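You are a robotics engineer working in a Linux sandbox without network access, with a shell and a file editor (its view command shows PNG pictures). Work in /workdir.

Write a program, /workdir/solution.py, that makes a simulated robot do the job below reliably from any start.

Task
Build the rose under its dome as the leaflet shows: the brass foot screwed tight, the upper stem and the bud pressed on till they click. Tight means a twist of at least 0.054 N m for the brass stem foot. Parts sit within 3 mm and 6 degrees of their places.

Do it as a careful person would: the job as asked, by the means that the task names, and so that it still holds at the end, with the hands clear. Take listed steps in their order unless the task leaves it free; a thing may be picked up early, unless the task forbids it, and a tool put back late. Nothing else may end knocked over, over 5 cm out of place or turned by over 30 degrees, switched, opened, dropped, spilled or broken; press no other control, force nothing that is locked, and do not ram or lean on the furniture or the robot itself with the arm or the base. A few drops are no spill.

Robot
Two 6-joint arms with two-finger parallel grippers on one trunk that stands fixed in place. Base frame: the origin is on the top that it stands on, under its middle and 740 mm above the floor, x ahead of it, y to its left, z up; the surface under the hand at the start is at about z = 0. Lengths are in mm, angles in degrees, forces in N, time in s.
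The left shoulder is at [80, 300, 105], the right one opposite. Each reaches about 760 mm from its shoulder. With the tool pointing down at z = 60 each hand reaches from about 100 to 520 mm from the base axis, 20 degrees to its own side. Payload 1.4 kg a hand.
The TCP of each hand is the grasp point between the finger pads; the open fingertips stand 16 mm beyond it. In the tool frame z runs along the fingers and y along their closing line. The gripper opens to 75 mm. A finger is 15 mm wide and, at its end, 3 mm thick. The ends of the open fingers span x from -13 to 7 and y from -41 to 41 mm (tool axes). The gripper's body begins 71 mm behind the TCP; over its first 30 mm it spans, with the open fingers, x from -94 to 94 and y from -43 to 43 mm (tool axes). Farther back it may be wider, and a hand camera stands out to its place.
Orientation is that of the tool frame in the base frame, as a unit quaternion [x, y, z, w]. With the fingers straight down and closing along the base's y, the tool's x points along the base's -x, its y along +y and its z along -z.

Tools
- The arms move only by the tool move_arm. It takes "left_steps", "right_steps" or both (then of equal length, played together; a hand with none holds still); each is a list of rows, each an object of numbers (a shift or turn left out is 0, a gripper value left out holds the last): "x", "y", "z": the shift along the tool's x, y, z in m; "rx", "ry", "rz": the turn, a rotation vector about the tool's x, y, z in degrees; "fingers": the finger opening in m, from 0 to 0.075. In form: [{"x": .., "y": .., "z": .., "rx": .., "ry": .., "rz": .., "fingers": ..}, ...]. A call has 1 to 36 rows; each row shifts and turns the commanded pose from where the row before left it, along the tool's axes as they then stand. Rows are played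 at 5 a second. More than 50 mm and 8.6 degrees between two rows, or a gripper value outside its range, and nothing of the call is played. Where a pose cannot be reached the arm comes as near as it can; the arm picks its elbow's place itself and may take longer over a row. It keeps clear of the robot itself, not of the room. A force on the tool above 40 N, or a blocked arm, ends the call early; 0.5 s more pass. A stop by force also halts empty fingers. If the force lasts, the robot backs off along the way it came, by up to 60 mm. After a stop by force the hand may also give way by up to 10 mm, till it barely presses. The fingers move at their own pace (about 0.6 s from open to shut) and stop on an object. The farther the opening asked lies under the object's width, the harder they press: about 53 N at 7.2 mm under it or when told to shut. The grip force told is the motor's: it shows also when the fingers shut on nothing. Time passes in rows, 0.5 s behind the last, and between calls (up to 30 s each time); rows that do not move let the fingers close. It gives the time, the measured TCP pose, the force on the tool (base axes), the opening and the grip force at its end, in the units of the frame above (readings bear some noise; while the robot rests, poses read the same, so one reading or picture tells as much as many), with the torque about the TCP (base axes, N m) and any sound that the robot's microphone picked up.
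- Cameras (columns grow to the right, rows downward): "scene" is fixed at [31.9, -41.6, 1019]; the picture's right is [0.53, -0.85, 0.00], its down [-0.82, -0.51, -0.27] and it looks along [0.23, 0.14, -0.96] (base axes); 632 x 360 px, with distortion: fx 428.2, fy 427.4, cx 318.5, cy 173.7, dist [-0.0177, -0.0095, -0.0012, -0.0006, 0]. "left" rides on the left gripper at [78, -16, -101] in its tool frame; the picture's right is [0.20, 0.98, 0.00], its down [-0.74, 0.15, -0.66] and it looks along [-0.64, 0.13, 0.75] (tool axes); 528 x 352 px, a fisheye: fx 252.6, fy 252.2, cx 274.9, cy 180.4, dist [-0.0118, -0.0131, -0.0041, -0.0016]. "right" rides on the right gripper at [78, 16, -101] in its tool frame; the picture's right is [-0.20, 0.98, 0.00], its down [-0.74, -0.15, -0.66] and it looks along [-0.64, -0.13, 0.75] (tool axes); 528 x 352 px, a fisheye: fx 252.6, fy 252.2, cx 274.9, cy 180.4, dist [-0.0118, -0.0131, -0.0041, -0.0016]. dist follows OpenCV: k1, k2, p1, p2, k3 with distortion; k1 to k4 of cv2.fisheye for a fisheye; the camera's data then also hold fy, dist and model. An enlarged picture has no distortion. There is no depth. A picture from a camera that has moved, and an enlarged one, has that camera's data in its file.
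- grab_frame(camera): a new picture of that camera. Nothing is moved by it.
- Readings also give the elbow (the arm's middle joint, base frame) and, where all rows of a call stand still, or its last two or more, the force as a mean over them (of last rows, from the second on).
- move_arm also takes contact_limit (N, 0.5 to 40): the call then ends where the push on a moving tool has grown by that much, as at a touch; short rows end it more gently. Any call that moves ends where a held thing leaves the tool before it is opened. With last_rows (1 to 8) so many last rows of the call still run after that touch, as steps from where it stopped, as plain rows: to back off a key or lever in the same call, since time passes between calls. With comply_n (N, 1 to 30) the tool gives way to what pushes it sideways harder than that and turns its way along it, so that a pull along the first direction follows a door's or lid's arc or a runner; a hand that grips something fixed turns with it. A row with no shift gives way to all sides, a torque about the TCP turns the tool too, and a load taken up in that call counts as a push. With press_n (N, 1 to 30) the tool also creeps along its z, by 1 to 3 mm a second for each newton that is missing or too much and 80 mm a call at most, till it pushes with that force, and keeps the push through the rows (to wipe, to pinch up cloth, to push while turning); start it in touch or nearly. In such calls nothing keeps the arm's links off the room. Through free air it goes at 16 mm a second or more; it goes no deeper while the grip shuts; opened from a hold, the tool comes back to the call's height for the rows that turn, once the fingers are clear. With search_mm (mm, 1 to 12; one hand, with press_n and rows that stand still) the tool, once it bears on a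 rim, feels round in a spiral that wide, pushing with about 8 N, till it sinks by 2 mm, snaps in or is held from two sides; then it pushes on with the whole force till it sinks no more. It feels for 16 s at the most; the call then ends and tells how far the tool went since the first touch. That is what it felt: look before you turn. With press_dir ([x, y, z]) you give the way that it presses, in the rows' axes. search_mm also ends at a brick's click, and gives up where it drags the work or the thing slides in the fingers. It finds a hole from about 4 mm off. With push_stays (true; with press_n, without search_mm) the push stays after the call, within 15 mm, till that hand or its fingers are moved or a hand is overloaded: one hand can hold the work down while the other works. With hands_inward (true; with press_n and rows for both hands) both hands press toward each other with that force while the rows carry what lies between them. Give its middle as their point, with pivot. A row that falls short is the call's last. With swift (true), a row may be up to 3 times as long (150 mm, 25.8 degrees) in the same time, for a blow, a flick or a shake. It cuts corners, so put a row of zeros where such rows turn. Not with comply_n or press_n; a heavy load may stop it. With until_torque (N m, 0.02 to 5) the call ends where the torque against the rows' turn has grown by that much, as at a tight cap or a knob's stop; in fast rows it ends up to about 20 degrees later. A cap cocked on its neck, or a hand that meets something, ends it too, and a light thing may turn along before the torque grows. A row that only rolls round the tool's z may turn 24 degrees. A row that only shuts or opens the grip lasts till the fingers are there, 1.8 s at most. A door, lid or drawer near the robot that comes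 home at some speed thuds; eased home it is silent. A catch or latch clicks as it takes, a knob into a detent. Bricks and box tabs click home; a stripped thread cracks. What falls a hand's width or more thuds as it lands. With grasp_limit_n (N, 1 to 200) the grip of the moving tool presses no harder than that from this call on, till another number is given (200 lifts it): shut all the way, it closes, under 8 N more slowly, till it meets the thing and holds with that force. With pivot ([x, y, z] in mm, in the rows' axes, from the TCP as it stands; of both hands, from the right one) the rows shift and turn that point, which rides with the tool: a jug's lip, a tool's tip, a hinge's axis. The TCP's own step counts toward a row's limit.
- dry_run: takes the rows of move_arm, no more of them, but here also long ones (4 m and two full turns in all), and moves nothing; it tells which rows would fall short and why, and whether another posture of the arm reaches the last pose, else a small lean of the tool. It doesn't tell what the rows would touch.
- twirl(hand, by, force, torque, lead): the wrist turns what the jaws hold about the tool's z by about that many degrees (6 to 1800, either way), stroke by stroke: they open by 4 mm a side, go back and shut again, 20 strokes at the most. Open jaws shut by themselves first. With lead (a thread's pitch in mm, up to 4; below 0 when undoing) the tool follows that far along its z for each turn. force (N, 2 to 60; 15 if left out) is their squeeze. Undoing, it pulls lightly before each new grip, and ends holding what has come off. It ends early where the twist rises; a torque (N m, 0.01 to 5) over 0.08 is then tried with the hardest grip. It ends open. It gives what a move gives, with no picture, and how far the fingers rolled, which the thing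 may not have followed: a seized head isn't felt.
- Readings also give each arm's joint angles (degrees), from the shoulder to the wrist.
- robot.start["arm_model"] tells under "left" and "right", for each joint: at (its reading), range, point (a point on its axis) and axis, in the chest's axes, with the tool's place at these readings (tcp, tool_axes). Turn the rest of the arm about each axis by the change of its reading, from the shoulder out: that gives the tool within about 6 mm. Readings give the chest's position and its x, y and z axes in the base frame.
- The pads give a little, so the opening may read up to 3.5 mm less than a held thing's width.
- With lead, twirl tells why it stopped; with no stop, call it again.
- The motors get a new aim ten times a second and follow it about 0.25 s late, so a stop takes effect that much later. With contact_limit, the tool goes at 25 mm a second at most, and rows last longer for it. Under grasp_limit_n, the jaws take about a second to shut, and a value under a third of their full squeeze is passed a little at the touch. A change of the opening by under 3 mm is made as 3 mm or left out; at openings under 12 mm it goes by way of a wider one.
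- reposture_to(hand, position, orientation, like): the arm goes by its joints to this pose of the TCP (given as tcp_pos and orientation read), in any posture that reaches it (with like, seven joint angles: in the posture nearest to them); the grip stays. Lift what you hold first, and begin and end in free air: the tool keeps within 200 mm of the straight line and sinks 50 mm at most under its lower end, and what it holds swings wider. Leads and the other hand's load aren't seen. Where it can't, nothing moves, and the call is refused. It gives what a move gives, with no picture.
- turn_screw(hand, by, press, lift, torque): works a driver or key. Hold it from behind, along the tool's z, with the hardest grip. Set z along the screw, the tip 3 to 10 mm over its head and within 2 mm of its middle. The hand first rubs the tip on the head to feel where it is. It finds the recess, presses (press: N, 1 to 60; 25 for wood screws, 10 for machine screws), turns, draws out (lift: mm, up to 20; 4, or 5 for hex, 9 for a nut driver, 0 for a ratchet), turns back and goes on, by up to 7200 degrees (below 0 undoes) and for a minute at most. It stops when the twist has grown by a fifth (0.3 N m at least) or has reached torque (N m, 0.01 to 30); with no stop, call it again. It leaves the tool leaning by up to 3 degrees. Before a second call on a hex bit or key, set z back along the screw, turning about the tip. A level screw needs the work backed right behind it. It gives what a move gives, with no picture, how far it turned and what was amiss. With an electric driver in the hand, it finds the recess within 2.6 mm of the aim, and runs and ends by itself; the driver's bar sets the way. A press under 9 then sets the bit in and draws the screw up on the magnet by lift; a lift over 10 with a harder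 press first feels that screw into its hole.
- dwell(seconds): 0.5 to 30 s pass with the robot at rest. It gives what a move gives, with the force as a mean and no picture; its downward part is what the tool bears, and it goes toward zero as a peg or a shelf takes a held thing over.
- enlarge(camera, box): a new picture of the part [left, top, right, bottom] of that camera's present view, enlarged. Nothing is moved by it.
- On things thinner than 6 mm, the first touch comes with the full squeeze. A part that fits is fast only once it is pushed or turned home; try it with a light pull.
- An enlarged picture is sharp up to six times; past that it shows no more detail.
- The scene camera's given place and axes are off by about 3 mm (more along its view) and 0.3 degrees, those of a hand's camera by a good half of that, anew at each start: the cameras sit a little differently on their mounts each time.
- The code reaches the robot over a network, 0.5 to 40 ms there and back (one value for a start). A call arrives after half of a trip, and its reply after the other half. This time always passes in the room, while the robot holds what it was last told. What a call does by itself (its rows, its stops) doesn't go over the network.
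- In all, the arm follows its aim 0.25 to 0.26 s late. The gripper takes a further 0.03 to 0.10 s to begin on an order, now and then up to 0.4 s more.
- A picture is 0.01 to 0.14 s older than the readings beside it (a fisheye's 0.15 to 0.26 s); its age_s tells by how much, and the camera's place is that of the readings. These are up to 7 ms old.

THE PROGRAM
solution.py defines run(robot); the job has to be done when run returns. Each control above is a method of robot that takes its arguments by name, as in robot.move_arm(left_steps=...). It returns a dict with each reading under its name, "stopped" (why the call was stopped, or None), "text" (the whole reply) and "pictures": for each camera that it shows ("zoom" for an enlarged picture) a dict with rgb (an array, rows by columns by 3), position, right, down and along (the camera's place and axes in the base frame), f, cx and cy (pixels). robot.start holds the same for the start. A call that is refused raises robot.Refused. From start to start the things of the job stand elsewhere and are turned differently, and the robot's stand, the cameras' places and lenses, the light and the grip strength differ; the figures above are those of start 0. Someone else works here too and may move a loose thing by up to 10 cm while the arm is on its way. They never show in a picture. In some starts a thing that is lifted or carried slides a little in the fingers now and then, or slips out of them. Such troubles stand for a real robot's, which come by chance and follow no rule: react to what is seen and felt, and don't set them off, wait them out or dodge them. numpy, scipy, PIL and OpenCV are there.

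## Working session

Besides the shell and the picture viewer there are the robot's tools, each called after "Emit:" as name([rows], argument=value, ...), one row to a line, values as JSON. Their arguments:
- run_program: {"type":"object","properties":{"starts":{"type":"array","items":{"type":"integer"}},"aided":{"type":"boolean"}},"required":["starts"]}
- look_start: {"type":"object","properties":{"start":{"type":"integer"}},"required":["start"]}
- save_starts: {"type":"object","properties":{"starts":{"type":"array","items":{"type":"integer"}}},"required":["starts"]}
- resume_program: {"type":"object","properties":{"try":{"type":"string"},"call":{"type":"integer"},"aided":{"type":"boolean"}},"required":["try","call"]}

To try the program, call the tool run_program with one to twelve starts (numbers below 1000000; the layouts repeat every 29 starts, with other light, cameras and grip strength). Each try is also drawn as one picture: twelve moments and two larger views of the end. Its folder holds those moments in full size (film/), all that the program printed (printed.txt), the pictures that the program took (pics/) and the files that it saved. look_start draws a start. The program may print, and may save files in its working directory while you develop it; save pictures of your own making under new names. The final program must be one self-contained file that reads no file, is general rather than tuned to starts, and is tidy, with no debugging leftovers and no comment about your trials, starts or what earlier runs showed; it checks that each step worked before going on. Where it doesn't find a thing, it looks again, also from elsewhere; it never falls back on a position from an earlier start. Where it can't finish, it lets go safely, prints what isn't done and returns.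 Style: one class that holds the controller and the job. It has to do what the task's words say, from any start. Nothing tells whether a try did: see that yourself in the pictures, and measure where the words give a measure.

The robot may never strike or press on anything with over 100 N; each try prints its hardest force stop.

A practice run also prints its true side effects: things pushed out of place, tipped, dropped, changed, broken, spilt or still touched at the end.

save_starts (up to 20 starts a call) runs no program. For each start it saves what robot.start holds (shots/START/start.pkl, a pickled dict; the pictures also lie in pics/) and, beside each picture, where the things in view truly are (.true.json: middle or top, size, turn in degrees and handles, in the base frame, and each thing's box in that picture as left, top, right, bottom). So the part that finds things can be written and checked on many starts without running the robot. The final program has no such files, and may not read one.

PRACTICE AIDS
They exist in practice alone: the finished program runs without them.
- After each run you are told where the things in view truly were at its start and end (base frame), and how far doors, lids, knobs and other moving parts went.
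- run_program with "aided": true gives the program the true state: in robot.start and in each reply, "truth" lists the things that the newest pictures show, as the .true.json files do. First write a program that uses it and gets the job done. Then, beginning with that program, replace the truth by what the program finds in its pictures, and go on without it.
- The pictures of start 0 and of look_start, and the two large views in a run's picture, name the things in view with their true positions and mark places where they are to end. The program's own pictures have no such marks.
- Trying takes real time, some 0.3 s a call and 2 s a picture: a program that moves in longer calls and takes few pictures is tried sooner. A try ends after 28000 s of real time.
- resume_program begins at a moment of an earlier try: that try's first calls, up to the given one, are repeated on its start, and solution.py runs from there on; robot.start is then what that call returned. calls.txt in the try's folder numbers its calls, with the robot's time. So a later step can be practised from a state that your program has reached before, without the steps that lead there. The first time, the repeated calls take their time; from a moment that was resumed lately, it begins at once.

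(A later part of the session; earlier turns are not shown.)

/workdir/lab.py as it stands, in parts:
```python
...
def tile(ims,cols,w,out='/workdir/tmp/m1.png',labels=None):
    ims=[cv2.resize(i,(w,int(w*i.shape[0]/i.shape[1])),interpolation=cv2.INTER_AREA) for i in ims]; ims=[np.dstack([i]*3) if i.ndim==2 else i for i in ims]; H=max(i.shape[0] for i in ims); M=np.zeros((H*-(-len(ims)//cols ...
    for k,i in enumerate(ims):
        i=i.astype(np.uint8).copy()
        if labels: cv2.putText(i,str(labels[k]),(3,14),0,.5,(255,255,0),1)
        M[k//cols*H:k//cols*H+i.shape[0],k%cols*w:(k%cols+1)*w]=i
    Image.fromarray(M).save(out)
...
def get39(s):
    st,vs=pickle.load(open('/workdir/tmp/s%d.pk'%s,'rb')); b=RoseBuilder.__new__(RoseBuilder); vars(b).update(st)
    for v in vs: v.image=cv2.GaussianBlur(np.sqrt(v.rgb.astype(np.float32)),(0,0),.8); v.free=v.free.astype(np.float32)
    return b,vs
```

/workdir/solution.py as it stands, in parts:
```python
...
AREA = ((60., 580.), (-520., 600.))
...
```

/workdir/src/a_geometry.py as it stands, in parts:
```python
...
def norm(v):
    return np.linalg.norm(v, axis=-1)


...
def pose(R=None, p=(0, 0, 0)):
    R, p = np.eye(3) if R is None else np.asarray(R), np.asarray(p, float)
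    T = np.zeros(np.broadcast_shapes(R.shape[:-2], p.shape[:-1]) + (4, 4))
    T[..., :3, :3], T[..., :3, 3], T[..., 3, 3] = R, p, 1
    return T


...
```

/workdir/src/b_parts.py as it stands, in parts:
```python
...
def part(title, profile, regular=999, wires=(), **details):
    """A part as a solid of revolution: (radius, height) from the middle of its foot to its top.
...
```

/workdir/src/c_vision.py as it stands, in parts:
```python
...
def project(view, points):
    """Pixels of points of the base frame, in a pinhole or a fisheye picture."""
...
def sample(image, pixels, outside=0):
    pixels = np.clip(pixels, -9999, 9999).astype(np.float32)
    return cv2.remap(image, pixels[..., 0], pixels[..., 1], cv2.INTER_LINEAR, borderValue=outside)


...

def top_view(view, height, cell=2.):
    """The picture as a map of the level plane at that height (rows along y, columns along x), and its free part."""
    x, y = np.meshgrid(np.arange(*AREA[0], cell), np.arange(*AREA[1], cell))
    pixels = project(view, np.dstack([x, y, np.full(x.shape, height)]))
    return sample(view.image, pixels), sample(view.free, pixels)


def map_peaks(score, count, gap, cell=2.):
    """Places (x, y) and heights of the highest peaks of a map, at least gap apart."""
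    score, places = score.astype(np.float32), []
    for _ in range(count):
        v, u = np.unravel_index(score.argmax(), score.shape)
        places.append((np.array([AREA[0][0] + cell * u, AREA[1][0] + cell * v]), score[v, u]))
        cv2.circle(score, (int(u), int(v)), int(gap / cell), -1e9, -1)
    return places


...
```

View /workdir/tmp/m1.png

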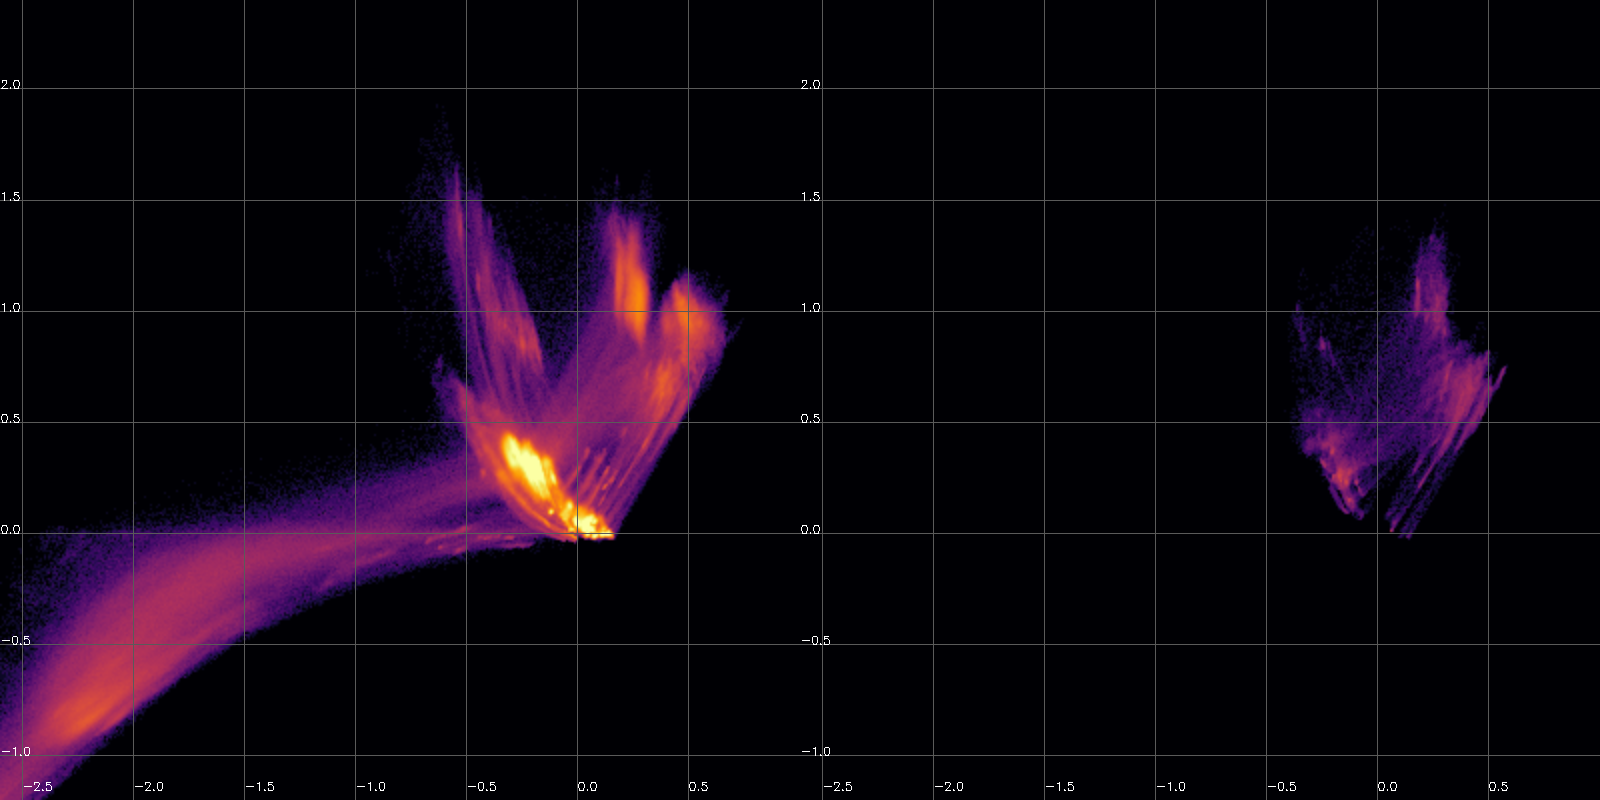

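```bash
cd /workdir; python - <<'E'
s=open('src/c_vision.py').read()
a=s.index("def top_view("); b=s.index("def map_peaks(")
s=s[:a]+'''def colours(view):
    """How surely each pixel is green, red, brass and wood."""
    level = np.log(view.image ** 2 + 6)
    a, b = level[..., 1] - level[..., 0], level[..., 1] - level[..., 2]

    def above(value, softness):
        return np.clip(0.5 + value / softness, 0, 1)

    red = above(-a - 0.75, 0.3) * above(0.35 - b, 0.2)
    return np.dstack([above(a + 0.02, 0.1) * above(a + b - 0.48, 0.3), red,
                      above(-a - 0.06, 0.1) * above(b + 0.6 * a - 0.48, 0.2),
                      above(-a - 0.04, 0.1) * above(b - a - 0.3, 0.2) * (1 - red)])


def map_points(height, cell=2.):
    x, y = np.meshgrid(np.arange(*AREA[0], cell), np.arange(*AREA[1], cell))
    return np.dstack([x, y, np.full(x.shape, height)])


def top_view(view, height, image=None):
    """The picture as a map of the level plane at that height (rows along y, columns along x), and its free part."""
    pixels = project(view, map_points(height))
    return sample(view.image if image is None else image, pixels), sample(view.free, pixels)


def fused(views, height, paint):
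    """The mean top view of what paint makes of each picture, and how well each cell was seen."""
    total, seen = 0, 0
    for view in views:
        values, free = top_view(view, height, paint(view))
        ray = view.pose[:3, 3] - map_points(height)
        weight = (free > 0.99) * (300 * np.maximum(ray[..., 2], 0) / norm(ray) ** 2) ** 2
        total, seen = total + values * weight[..., None], seen + weight
    return (total / (seen[..., None] + 0.01)).astype(np.float32), seen


'''+s[b:]
open('src/c_vision.py','w').write(s)
E
cat > tmp/a.py <<'E'
exec(open('/workdir/lab.py').read())
ims=[]
for s in (29,31,36,39,40,42):
    b,vs=get39(s); g=b.glances; t=time.time()
    im,seen=fused(g,4,lambda v:v.image**2); c,_=fused(g,16,colours); k,_=fused(g,180,colours); 
    f=lambda a:np.ascontiguousarray(np.clip(a,0,255).astype(np.uint8).transpose(1,0,2)[::-1,::-1])
    ims+=[f(im*1.4),f(np.dstack([c[...,1]+c[...,2],c[...,0]+c[...,2],c[...,3]*.5])*255),f(np.dstack([k[...,2],k[...,2],seen/2])*255)]
print(time.time()-t); tile(ims,3,600)
E
python tmp/a.py
```

```text
0.4095938205718994
```

View /workdir/tmp/m1.png

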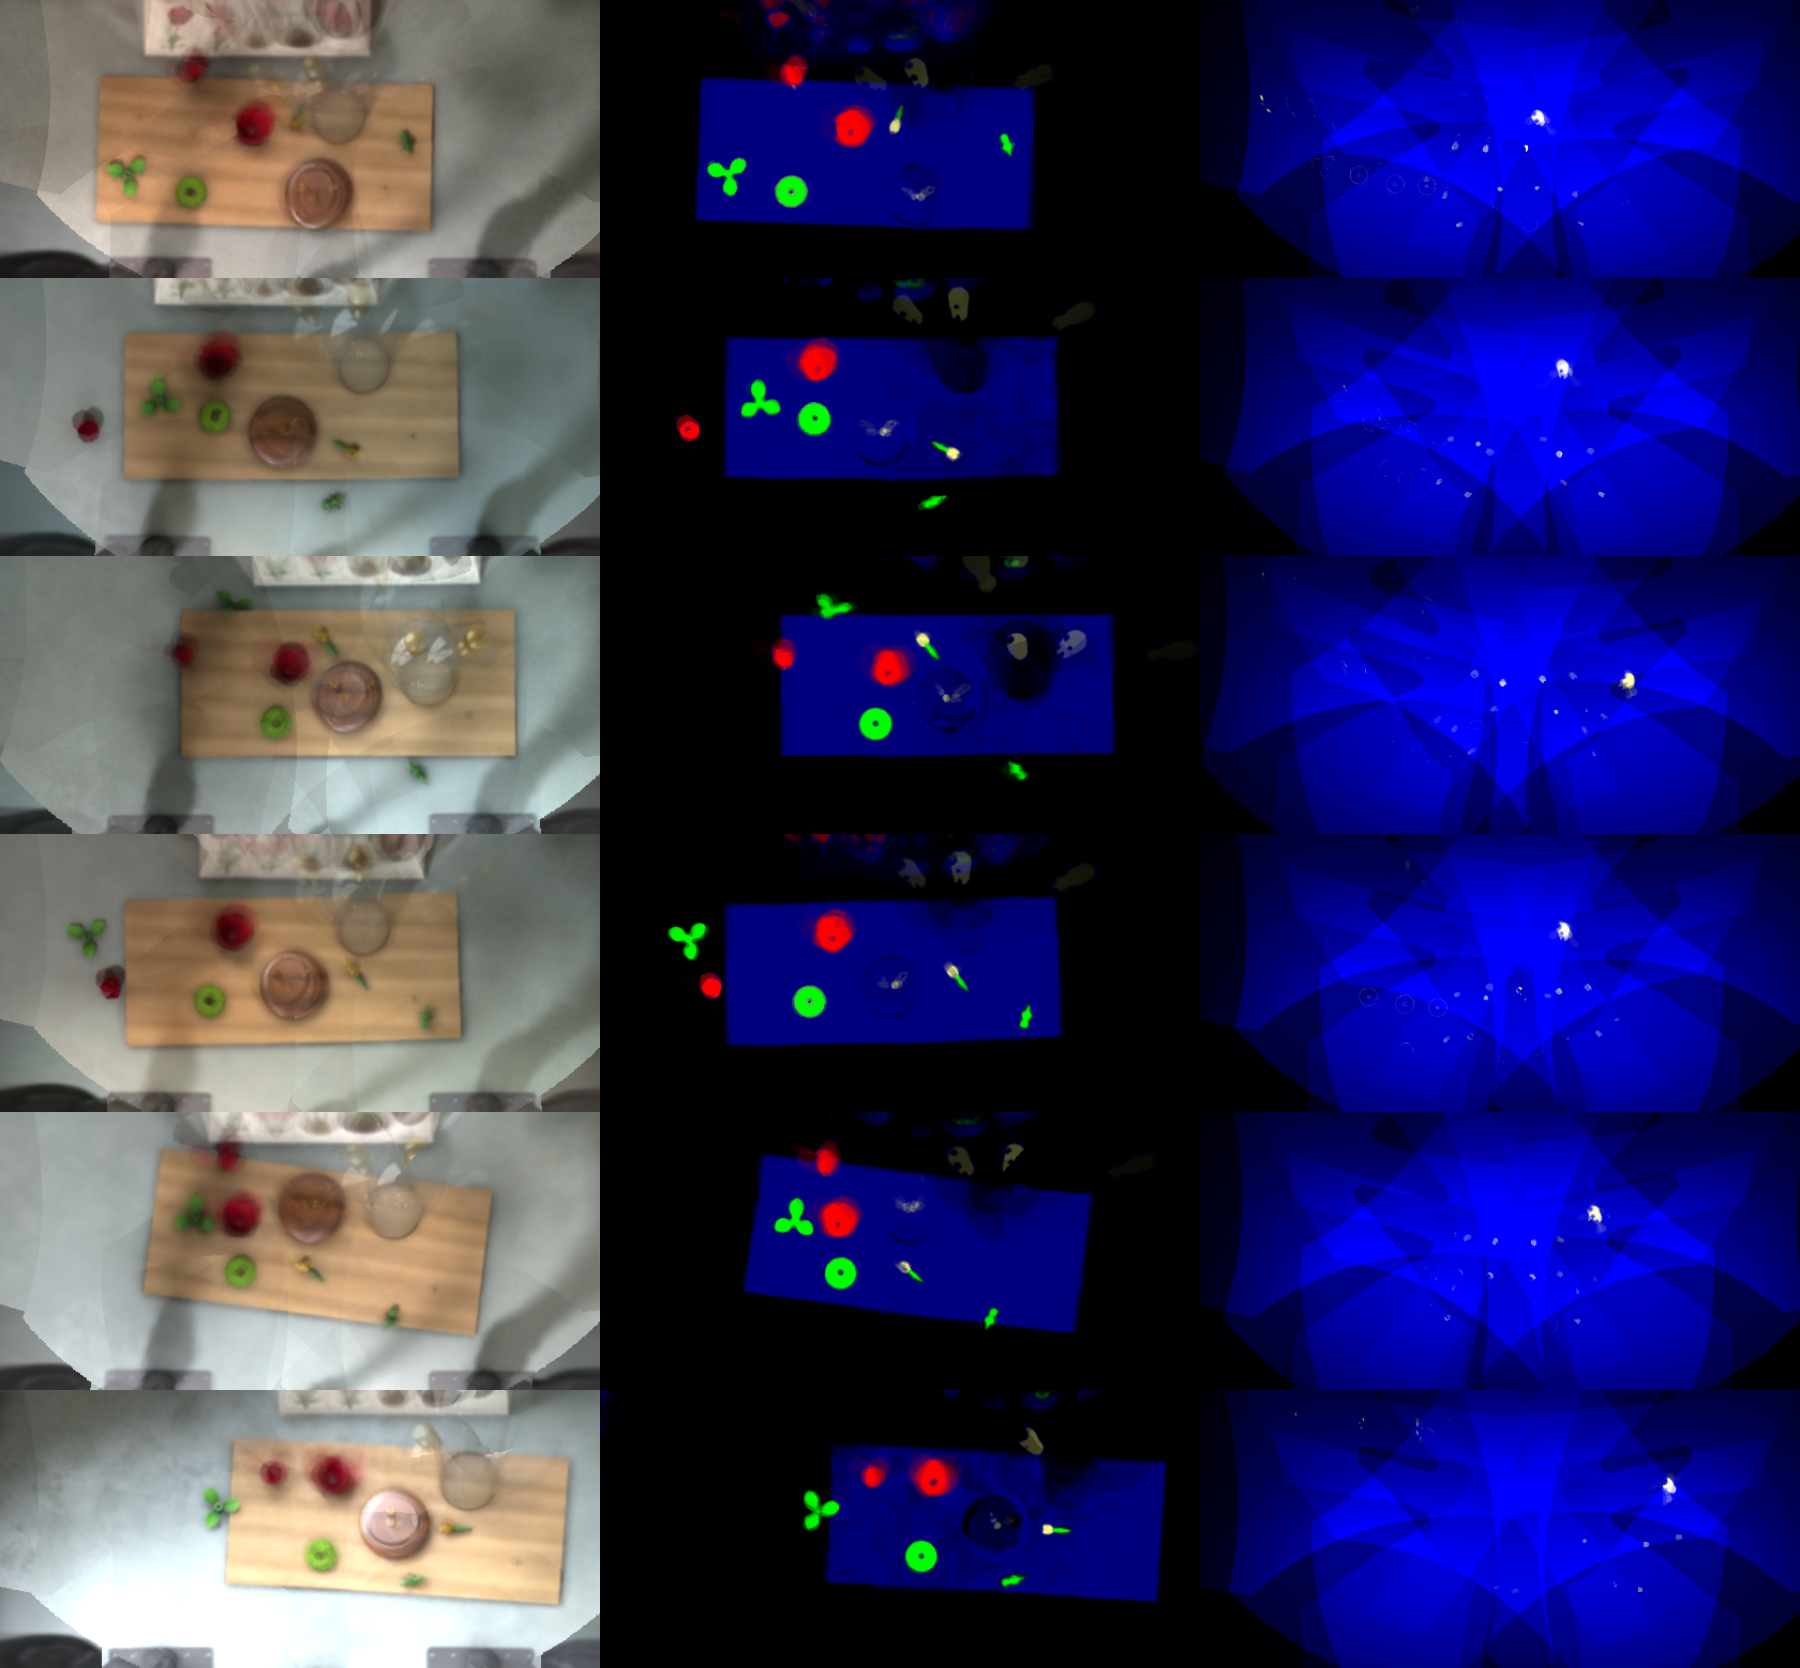

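```bash
cd /workdir; ls; wc -l src/*.py dev.py lab.py
```

```text
base.py
build.py
dev.py
exp.py
fit.py
lab.py
mont.py
off.py
pics
runs
see.py
shots
solution.py
src
start0
t1.py
t2.py
t3.py
t4.py
t5.py
t6.py
tmp
views.py
vis.py
x1.py
x10.py
x11.py
x2.py
x3.py
x4.py
x5.py
x6.py
x7.py
x8.py
x9.py
xl.py
  240 src/a_geometry.py
  101 src/b_parts.py
  267 src/c_vision.py
  344 src/d_motion.py
  181 src/e_look.py
  160 src/f_handle.py
   58 src/g_plan.py
   70 dev.py
   91 lab.py
 1512 total
```

```bash
cd /workdir; cat src/a_geometry.py src/b_parts.py
```

```text
"""Builds the rose under its dome with two soft arms, guided by their hand cameras.

Lengths are in mm, angles in degrees, forces in N; poses are 4 x 4 matrices in the base frame.
The arms calibrate themselves on the plinth. Every part is modelled as a solid of revolution
whose outline is fitted to enlarged pictures, on the table and again in the hand.
"""
from types import SimpleNamespace

import cv2
import numpy as np
from scipy.optimize import least_squares
from scipy.sparse.csgraph import dijkstra
from scipy.spatial.transform import Rotation

HANDS = ('left', 'right')
SIDE = {'left': -1, 'right': 1}
UP = np.array([0., 0., 1.])
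DOWNWARD = np.diag([-1., 1., -1.])

# The arm: joint ranges, and how each joint gives way.
LOWER = np.array([-148, -88, 28, -88, 14, -118.])
UPPER = np.array([173, 118, 175, 88, 166, 118.])
FRICTION = np.array([0.6, 0.6, 1.05, 1.3, 1., 0.8])
SCATTER = np.array([0.1, 0.25, 0.25, 0.14, 0.1, 0.12])
BACKLASH = np.array([0.19, 0.06, 0.06, 0.11, 0.1, 0.])
STIFFNESS = np.array([80., 80., 80., 10., 10., 10.])
LEVERS = np.array([5.5, 6., 5.5, 4., 3., 1.6])
WRIST_TO_TCP = np.array([44., 0., 166.3])
TOOL_AT_ZERO = np.array([[0., 0., 1.], [0., 1., 0.], [-1., 0., 0.]])

# What the readings don't tell, as usual values and spreads: joint offsets, shift and turn of the camera,
# bending of shoulder, elbow and wrist under weight, shift and lean of the arm's base.
USUAL_ERRORS = np.r_[0.15, 0.3, np.zeros(10), 0.035, 0.04, 0.17, -0.3, 0, -0.4, 0, -0.77]
ERROR_SPREAD = np.r_[0.35, 0.25, 0.25, [2.5] * 3, [0.4] * 3, [0.2] * 3, 0.02, 0.05, 0.15, [1.] * 3, 0.18, 0.25]

# High postures from which a hand's camera overlooks the table.
HOME = np.array([0, -20, 90, 83, 90, 0.])
LOOKOUTS = np.array([(15, -10, 85, 83, 115, -90), (60, -20, 90, 83, 115, -90), (45, -20, 90, 83, 90, 0),
                     (20, -10, 85, 83, 75, 90)], float)

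# A finger, slice by slice from its tip: z, x of its back, x of its front, thickness.
FINGER = np.array([(16, -5, 7, 3), (4, -14, 7, 6), (-9, -24, 7, 10), (-20, -33, 7, 13), (-30, -42, 7, 17),
                   (-43, -58, 7, 22), (-51, -77, 7, 26), (-60, -94, 7, 29), (-75, -94, 7, 29)], float)


def unit(v):
    v = np.asarray(v, float)
    return v / (np.linalg.norm(v, axis=-1, keepdims=True) + 1e-12)


def norm(v):
    return np.linalg.norm(v, axis=-1)


def turn(axis, angle):
    """Rotation matrices about the x, y or z axis (0, 1, 2)."""
    a = np.radians(angle)
    i, j = (axis + 1) % 3, (axis + 2) % 3
    R = np.zeros(np.shape(a) + (3, 3))
    R[..., axis, axis] = 1
    R[..., i, i] = R[..., j, j] = np.cos(a)
    R[..., j, i] = np.sin(a)
    R[..., i, j] = -np.sin(a)
    return R


def rotation(vector):
    return Rotation.from_rotvec(vector, degrees=True).as_matrix()


def rotvec(R):
    return Rotation.from_matrix(R).as_rotvec(degrees=True)


def angle_between(a, b):
    return np.degrees(np.arccos(np.clip((unit(a) * unit(b)).sum(-1), -1, 1)))


def swing(a, b):
    """The smallest rotation that takes direction a to direction b."""
    return rotation(unit(np.cross(a, b)) * angle_between(a, b))


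def pose(R=None, p=(0, 0, 0)):
    R, p = np.eye(3) if R is None else np.asarray(R), np.asarray(p, float)
    T = np.zeros(np.broadcast_shapes(R.shape[:-2], p.shape[:-1]) + (4, 4))
    T[..., :3, :3], T[..., :3, 3], T[..., 3, 3] = R, p, 1
    return T


def axis_pose(axis, p):
    """A pose at p whose z lies along the axis."""
    z = unit(axis)
    x = unit(np.cross([0, 1, 0] if abs(z[1]) < 0.9 else [1, 0, 0], z))
    return pose(np.c_[x, np.cross(z, x), z], p)


def inverse(T):
    return np.linalg.inv(T)


def apply(T, points):
    return np.asarray(points, float) @ np.swapaxes(T[..., :3, :3], -1, -2) + (
        T[..., None, :3, 3] if np.ndim(points) > 1 else T[..., :3, 3])


def shifted(T, by):
    return pose(None, by) @ T


def grid(*values):
    """All combinations of the values, one flat array for each."""
    return [g.ravel() for g in np.meshgrid(*[np.asarray(v, float) for v in values], indexing='ij')]


def arm_base(hand):
    return np.array([60., -300. * SIDE[hand], 105.])


def chain(hand, q):
    """Tool pose for joint angles q, with shoulder, elbow, forearm end, wrist and wrist motor."""
    q, side = np.moveaxis(np.asarray(q, float), -1, 0), SIDE[hand]
    R = turn(2, side * q[0])
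    shoulder = arm_base(hand) + R @ [20., 0, 0]
    R = R @ turn(1, q[1])
    elbow = shoulder + R @ [0, 0, 264.]
    R = R @ turn(1, q[2] - 90)
    forearm = elbow + R @ [245., 0, 60]
    R = R @ turn(1, q[3])
    wrist = forearm + R @ [74.1, 0, 0]
    motor = wrist + R @ [0, 0, 62.]
    R = R @ turn(2, -side * (q[4] - 90)) @ turn(0, side * q[5]) @ TOOL_AT_ZERO
    return pose(R, wrist + R @ WRIST_TO_TCP), (shoulder, elbow, forearm, wrist, motor)


def forward(hand, q):
    return chain(hand, q)[0]


def solve_joints(hand, T):
    """Joint angles for tool poses; NaN where the arm is too short."""
    side, R = SIDE[hand], T[..., :3, :3]
    w = T[..., :3, 3] - R @ WRIST_TO_TCP - arm_base(hand)
    heading = np.degrees(np.arctan2(w[..., 1], w[..., 0]))
    M = turn(2, -heading) @ R @ TOOL_AT_ZERO.T
    yaw = np.degrees(np.arcsin(np.clip(M[..., 1, 0], -1, 1)))
    pitch = np.arctan2(-M[..., 2, 0], M[..., 0, 0])
    pitch = np.where(pitch < -2.1, pitch + 2 * np.pi, pitch)
    roll = np.degrees(np.arctan2(-M[..., 1, 2], M[..., 1, 1]))
    u = np.hypot(w[..., 0], w[..., 1]) - 20 - 74.1 * np.cos(pitch)
    v = w[..., 2] + 74.1 * np.sin(pitch)
    length = np.hypot(245, 60)
    c = (u * u + v * v - 264 ** 2 - length ** 2) / (2 * 264 * length)
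    bend = np.arccos(np.where(abs(c) < 0.98, c, np.nan))
    lift = np.degrees(np.arctan2(u, v) - np.arctan2(length * np.sin(bend), 264 + length * c))
    elbow = np.degrees(bend + np.arctan2(60, 245))
    wrist = np.degrees(pitch) - (lift + elbow - 90)
    return np.stack([side * heading, lift, elbow, wrist, 90 - side * yaw, side * roll], -1)


def jacobian(hand, q):
    """Shift (mm) and turn (degrees) of the tool for one degree of each joint."""
    T, U = forward(hand, q), forward(hand, q + 0.01 * np.eye(6))
    return np.c_[U[:, :3, 3] - T[:3, 3], rotvec(U[:, :3, :3] @ T[:3, :3].T)].T / 0.01


def weight_torques(hand, q):
    """Roughly what the arm's own weight puts on shoulder, elbow and wrist (N m)."""
    T, (shoulder, elbow, forearm, wrist, _) = chain(hand, q)
    out = unit((shoulder - arm_base(hand)))
    masses = [(1.4, (shoulder + elbow) / 2), (1., (elbow + forearm) / 2), (1.4, wrist + 35 * T[..., :3, 2])]
    return np.stack([sum(m * ((p - joint) * out).sum(-1) for m, p in masses[k:]) * 0.00981
                     for k, joint in enumerate((shoulder, elbow, forearm))], -1)


def lag_terms(hand, q, directions):
    """What a joint's lag behind its command depends on: its direction, and the weight it bears."""
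    load = weight_torques(hand, q) @ np.eye(6)[1:4]
    return np.stack([directions, directions * abs(load), load, np.ones(6)], -1)


def yielding(hand, q, force, point):
    """How far the commands must lead the joints for a point of the tool to push with a force."""
    J = jacobian(hand, q)
    lever = forward(hand, q)[:3, :3] @ point
    torques = np.degrees(J[:3].T @ force) / 1000 + J[3:].T @ np.cross(lever, force) / 1000
    return np.degrees(torques / STIFFNESS)


def finger_points(opening):
    """Points on both fingers in the tool frame: [finger, slice, point, xyz]."""
    z, back, front, thick = FINGER.T
    xs = [(front, 0), (front, 1), ((front + back) / 2, 0), ((front + back) / 2, 1), (back, 0), (back, 0.7)]
    return np.array([np.stack([np.c_[x, s * (opening / 2 + k * thick), z] for x, k in xs], 1) for s in (-1, 1)])


def arm_spheres(hand, q, opening):
    """Centres and radii of spheres that cover the hand and the arm, and how many are the hand's."""
    T, (shoulder, elbow, forearm, wrist, motor) = chain(hand, q)
    fingers = finger_points(opening).reshape(-1, 3)
    body = [(x, y, -82, 14) for x in (-82, -44, -6) for y in (-36, 0, 36)]
    body += [(-44, 0, -115, 32), (-44, 0, -145, 32), (15, 0, -118, 9), (40, 8 * SIDE[hand], -116, 9),
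             (62, 12 * SIDE[hand], -114, 9), (86, 17 * SIDE[hand], -110, 21)]
    local = np.r_[np.c_[fingers, np.zeros(len(fingers))], body]
    links = [(wrist, 36), (motor, 40), (forearm, 42)]
    links += [(forearm + (elbow - forearm) * t, 45) for t in (0.2, 0.4, 0.6, 0.8, 1)]
    links += [(elbow + (shoulder - elbow) * t, 42) for t in (0.2, 0.4, 0.6, 0.8, 1)]
    centres = np.concatenate([apply(T, local[:, :3]), np.stack([p for p, _ in links], -2)], -2)
    return centres, np.r_[local[:, 3], [r for _, r in links]], len(local)


def box_distance(points, T, half):
    d = abs((points - T[:3, 3]) @ T[:3, :3]) - half
    return norm(np.maximum(d, 0)) + np.minimum(d.max(-1), 0)


def cylinder_distance(points, T, radius, bottom, top):
    v = points - T[:3, 3]
    height = v @ T[:3, 2]
    out = np.sqrt(np.maximum((v * v).sum(-1) - height ** 2, 0)) - radius
    up = np.maximum(bottom - height, height - top)
    return np.hypot(np.maximum(out, 0), np.maximum(up, 0)) + np.minimum(np.maximum(out, up), 0)


def between(A, B, fractions):
    """Poses on the straight line from A to B."""
    t = np.asarray(fractions, float)[:, None]
    return pose(rotation(t * rotvec(B[:3, :3] @ A[:3, :3].T)) @ A[:3, :3], A[:3, 3] + t * (B[:3, 3] - A[:3, 3]))


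def subdivide(corners, step):
    """Joint angles along a polygon, at most step degrees apart."""
    pieces = [np.linspace(a, b, 2 + int(abs(b - a).max() / step))[1:] for a, b in zip(corners, corners[1:])]
    return np.concatenate([corners[:1]] + pieces)


def eased(count):
    """Fractions of a way that begins and ends gently."""
    t = np.arange(1, count + 1) / count
    return t - np.sin(2 * np.pi * t) / 7


AREA = ((60., 580.), (-520., 600.))
BOARD_TOP = 9.
AMPLE = 14.
BOARD_HALF = np.array([135., 310., BOARD_TOP])
LEAFLET_HALF = np.array([40., 225., 160.])


def part(title, profile, regular=999, wires=(), **details):
    """A part as a solid of revolution: (radius, height) from the middle of its foot to its top.

    Above the height called regular its outline is too ragged to be fitted."""
    profile = np.array(profile, float)
    return SimpleNamespace(title=title, profile=profile, radius=profile[:, 0].max(), height=profile[:, 1].max(),
                           middle=profile[:, 1].max() / 2, regular=regular, wires=wires, **details)


def wire_frame(*wires):
    """A shape that is known by some of its edges, each a polygon."""
    return SimpleNamespace(profile=None, wires=wires, middle=0)


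SOCKET = [(0, 8), (2.8, 8), (2.8, 1.9), (4.7, 0), (7, 0), (7, 10.5)]

# hull: cylinders (radius, bottom, top). seat: height on the plinth. entry: how far above its seat it first
# meets what it goes on. grip: height on the part, depth along the fingers, width, opening and force.
PARTS = {
    'plinth': part('plinth', [
        (0, 0.5), (61.5, 0.5), (63, 2), (63, 9.8), (62.5, 11.4), (61.2, 12.9), (59.2, 14), (56.6, 14.7), (53.7, 15),
        (48, 15), (48, 19.9), (45.4, 23.1), (7.4, 23.1), (7.4, 35), (6.4, 36), (2.8, 36), (2.8, 43.4), (1.8, 45),
        (0, 45)], hull=[(63, 0, 15), (48, 15, 23), (8, 23, 45)], seat=0),
    'moss': part('moss ring', [(8.4, 0), (27.5, 0), (29, 4), (27.6, 9), (21.4, 11.8), (8.4, 12), (8.4, 0)],
                 hull=[(29, 0, 12)], seat=23.1, entry=22, grip=(6, 13, 57, 72, 6), weight=0.1, tilts=(0, 6, 12)),
    'foot': part('brass foot', [
        (0, 8), (3.2, 8), (3.2, 2), (4.6, 0), (9.7, 0), (9.7, 15.5), (8.9, 15.5), (6, 19.1), (3.5, 19.1), (3.5, 33.1),
        (6.1, 35.1), (6.1, 36.2), (3.3, 36.2), (3.3, 46.7), (2.2, 46.7), (2.2, 53.2), (1, 56.1), (0, 56.1)],
        hull=[(10, 0, 19), (6, 19, 37), (3.5, 37, 56)], seat=36, entry=9, grip=(9, 12.3, 19, 34, 20), weight=0.3, tilts=(0, 6, 12), lying=97.5),
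    'leaf': part('leaf trio', [(3.7, 0), (7.4, 0), (7.4, 9.4), (6.9, 10.1), (3.7, 10.1), (3.7, 0)],
                 hull=[(7.5, 0, 10), (41, 3, 14)], seat=72.2, entry=20, grip=(8.5, 13.5, 15, 21, 15), weight=0.05, tilts=(0, 6, 12)),
    'stem': part('upper stem', SOCKET + [
        (6.4, 11.1), (3.6, 11.1), (3.6, 15.1), (8.5, 19.1), (8.5, 28.3), (3.4, 28.3), (3.4, 34.8), (2.3, 34.8),
        (2.3, 41.1), (1.3, 43.6), (0, 43.6)],
        hull=[(8.5, 0, 28), (3.5, 28, 44)], seat=82.7, entry=9.5, grip=(23.5, 12.3, 17, 32, 30), weight=0.05, tilts=(6, 0, 12, 18, 24), lying=86.),
    'cup': part('petal cup', [
        (3.7, 0), (9, 0), (13, 1.3), (16.8, 3), (19.5, 4.8), (22, 7), (24.6, 9.8), (26.9, 13), (28.8, 16.4),
        (30.4, 20), (32, 24), (24, 27), (22, 17.1), (7, 2.9), (7, 5.8), (3.7, 5.8), (3.7, 0)], regular=17,
        hull=[(18, 0, 6), (29, 6, 26)], seat=111, entry=15.5, grip=(25, 6, 58, 75, 6), weight=0.1, tilts=(0, 6, 12, 18, 24, 30)),
    'bud': part('bud', SOCKET + [(12.1, 13), (15.9, 17), (17.8, 22), (19, 28), (18.2, 34.8), (12.8, 40), (0, 40)],
                regular=30, hull=[(7, 0, 11), (19, 11, 41)], seat=117.5, entry=9, grip=(29.5, 12, 37, 50, 30), weight=0.15, tilts=(18, 12, 24, 30, 36)),
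    'dome': part('dome', [
        (49.5, 0), (51.8, 0), (51.8, 4.8), (51.4, 4.8), (51.4, 114), (49.7, 124.4), (44.6, 133.9), (36.4, 142.1),
        (25.7, 148.4), (15.9, 151.8), (10.9, 152.9), (5.9, 157), (5.9, 162), (12, 166), (12, 176), (6.5, 180.4),
        (0, 181)], hull=[(53, 0, 134), (38, 134, 154), (12, 154, 181)], seat=15, entry=8,
        grip=(171, 6, 24, 44, 200), weight=1., tilts=(45, 37, 53, 61, 69)),
}


# The outer and the back edge of a finger that is wide open.
FINGER_EDGES = ([(6.07, 53.18, -31.45), (5.9, 45.13, -11.86), (5.56, 40.7, 14), (5.68, 40, 15.85), (5.69, 38.7, 15.85)],
                [(-19.72, 37.68, -0.34), (-44.52, 39.36, -27.66)])
FINGERS = wire_frame(*[np.array(edge) * [1, side, 1] for edge in FINGER_EDGES for side in (1, -1)])


def leaflet_pose(x, y, yaw):
    """The pose of a box behind the leaflet's face, from the middle of its lower edge."""
    return pose(turn(2, yaw) @ turn(1, 26.8), [x, y, 0]) @ pose(None, [LEAFLET_HALF[0], 0, LEAFLET_HALF[2] - 15])


def grasp_pose(name, tilt, spin=0.):
    """The tool in a part's frame; a positive tilt lowers the camera beside the part."""
    height, depth = PARTS[name].grip[:2]
    R = turn(2, spin) @ turn(1, -np.asarray(tilt, float)) @ DOWNWARD
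    return pose(R, height * UP - R @ [1, 0, depth])


def assembly(names):
    """The plinth with these parts on it, as one solid."""
    pieces = [PARTS[name].profile + [0, PARTS[name].seat] for name in ['plinth', *names]]
    a, b = np.concatenate([p[:-1] for p in pieces]), np.concatenate([p[1:] for p in pieces])
    levels = np.unique(a[:, 1].round(3))
    heights = (levels[:, None] + [-1e-3, 1e-3]).ravel()
    t = (heights[:, None] - a[:, 1]) / (b[:, 1] - a[:, 1] + 1e-9)
    radii = np.where((t >= 0) & (t <= 1), a[:, 0] + t * (b[:, 0] - a[:, 0]), 0).max(1)
    outer = np.c_[radii, np.repeat(levels, 2)].astype(np.float32)
    return part('plinth', cv2.approxPolyDP(outer, 0.08, False)[:, 0])


def resting(name, spot, yaw, tilt):
    """Poses of a part that touches the floor, its foot over the spot, leaning toward yaw; x then points down."""
    r, h = PARTS[name].profile.T
    a = np.radians(np.asarray(tilt, float))[..., None]
    return pose(turn(2, yaw) @ turn(1, tilt), spot + (r * np.sin(a) - h * np.cos(a)).max(-1)[..., None] * UP)


def tilt_of(T):
    return angle_between(T[:3, 2], UP)


def heading_of(v):
    return np.degrees(np.arctan2(v[..., 1], v[..., 0]))
```

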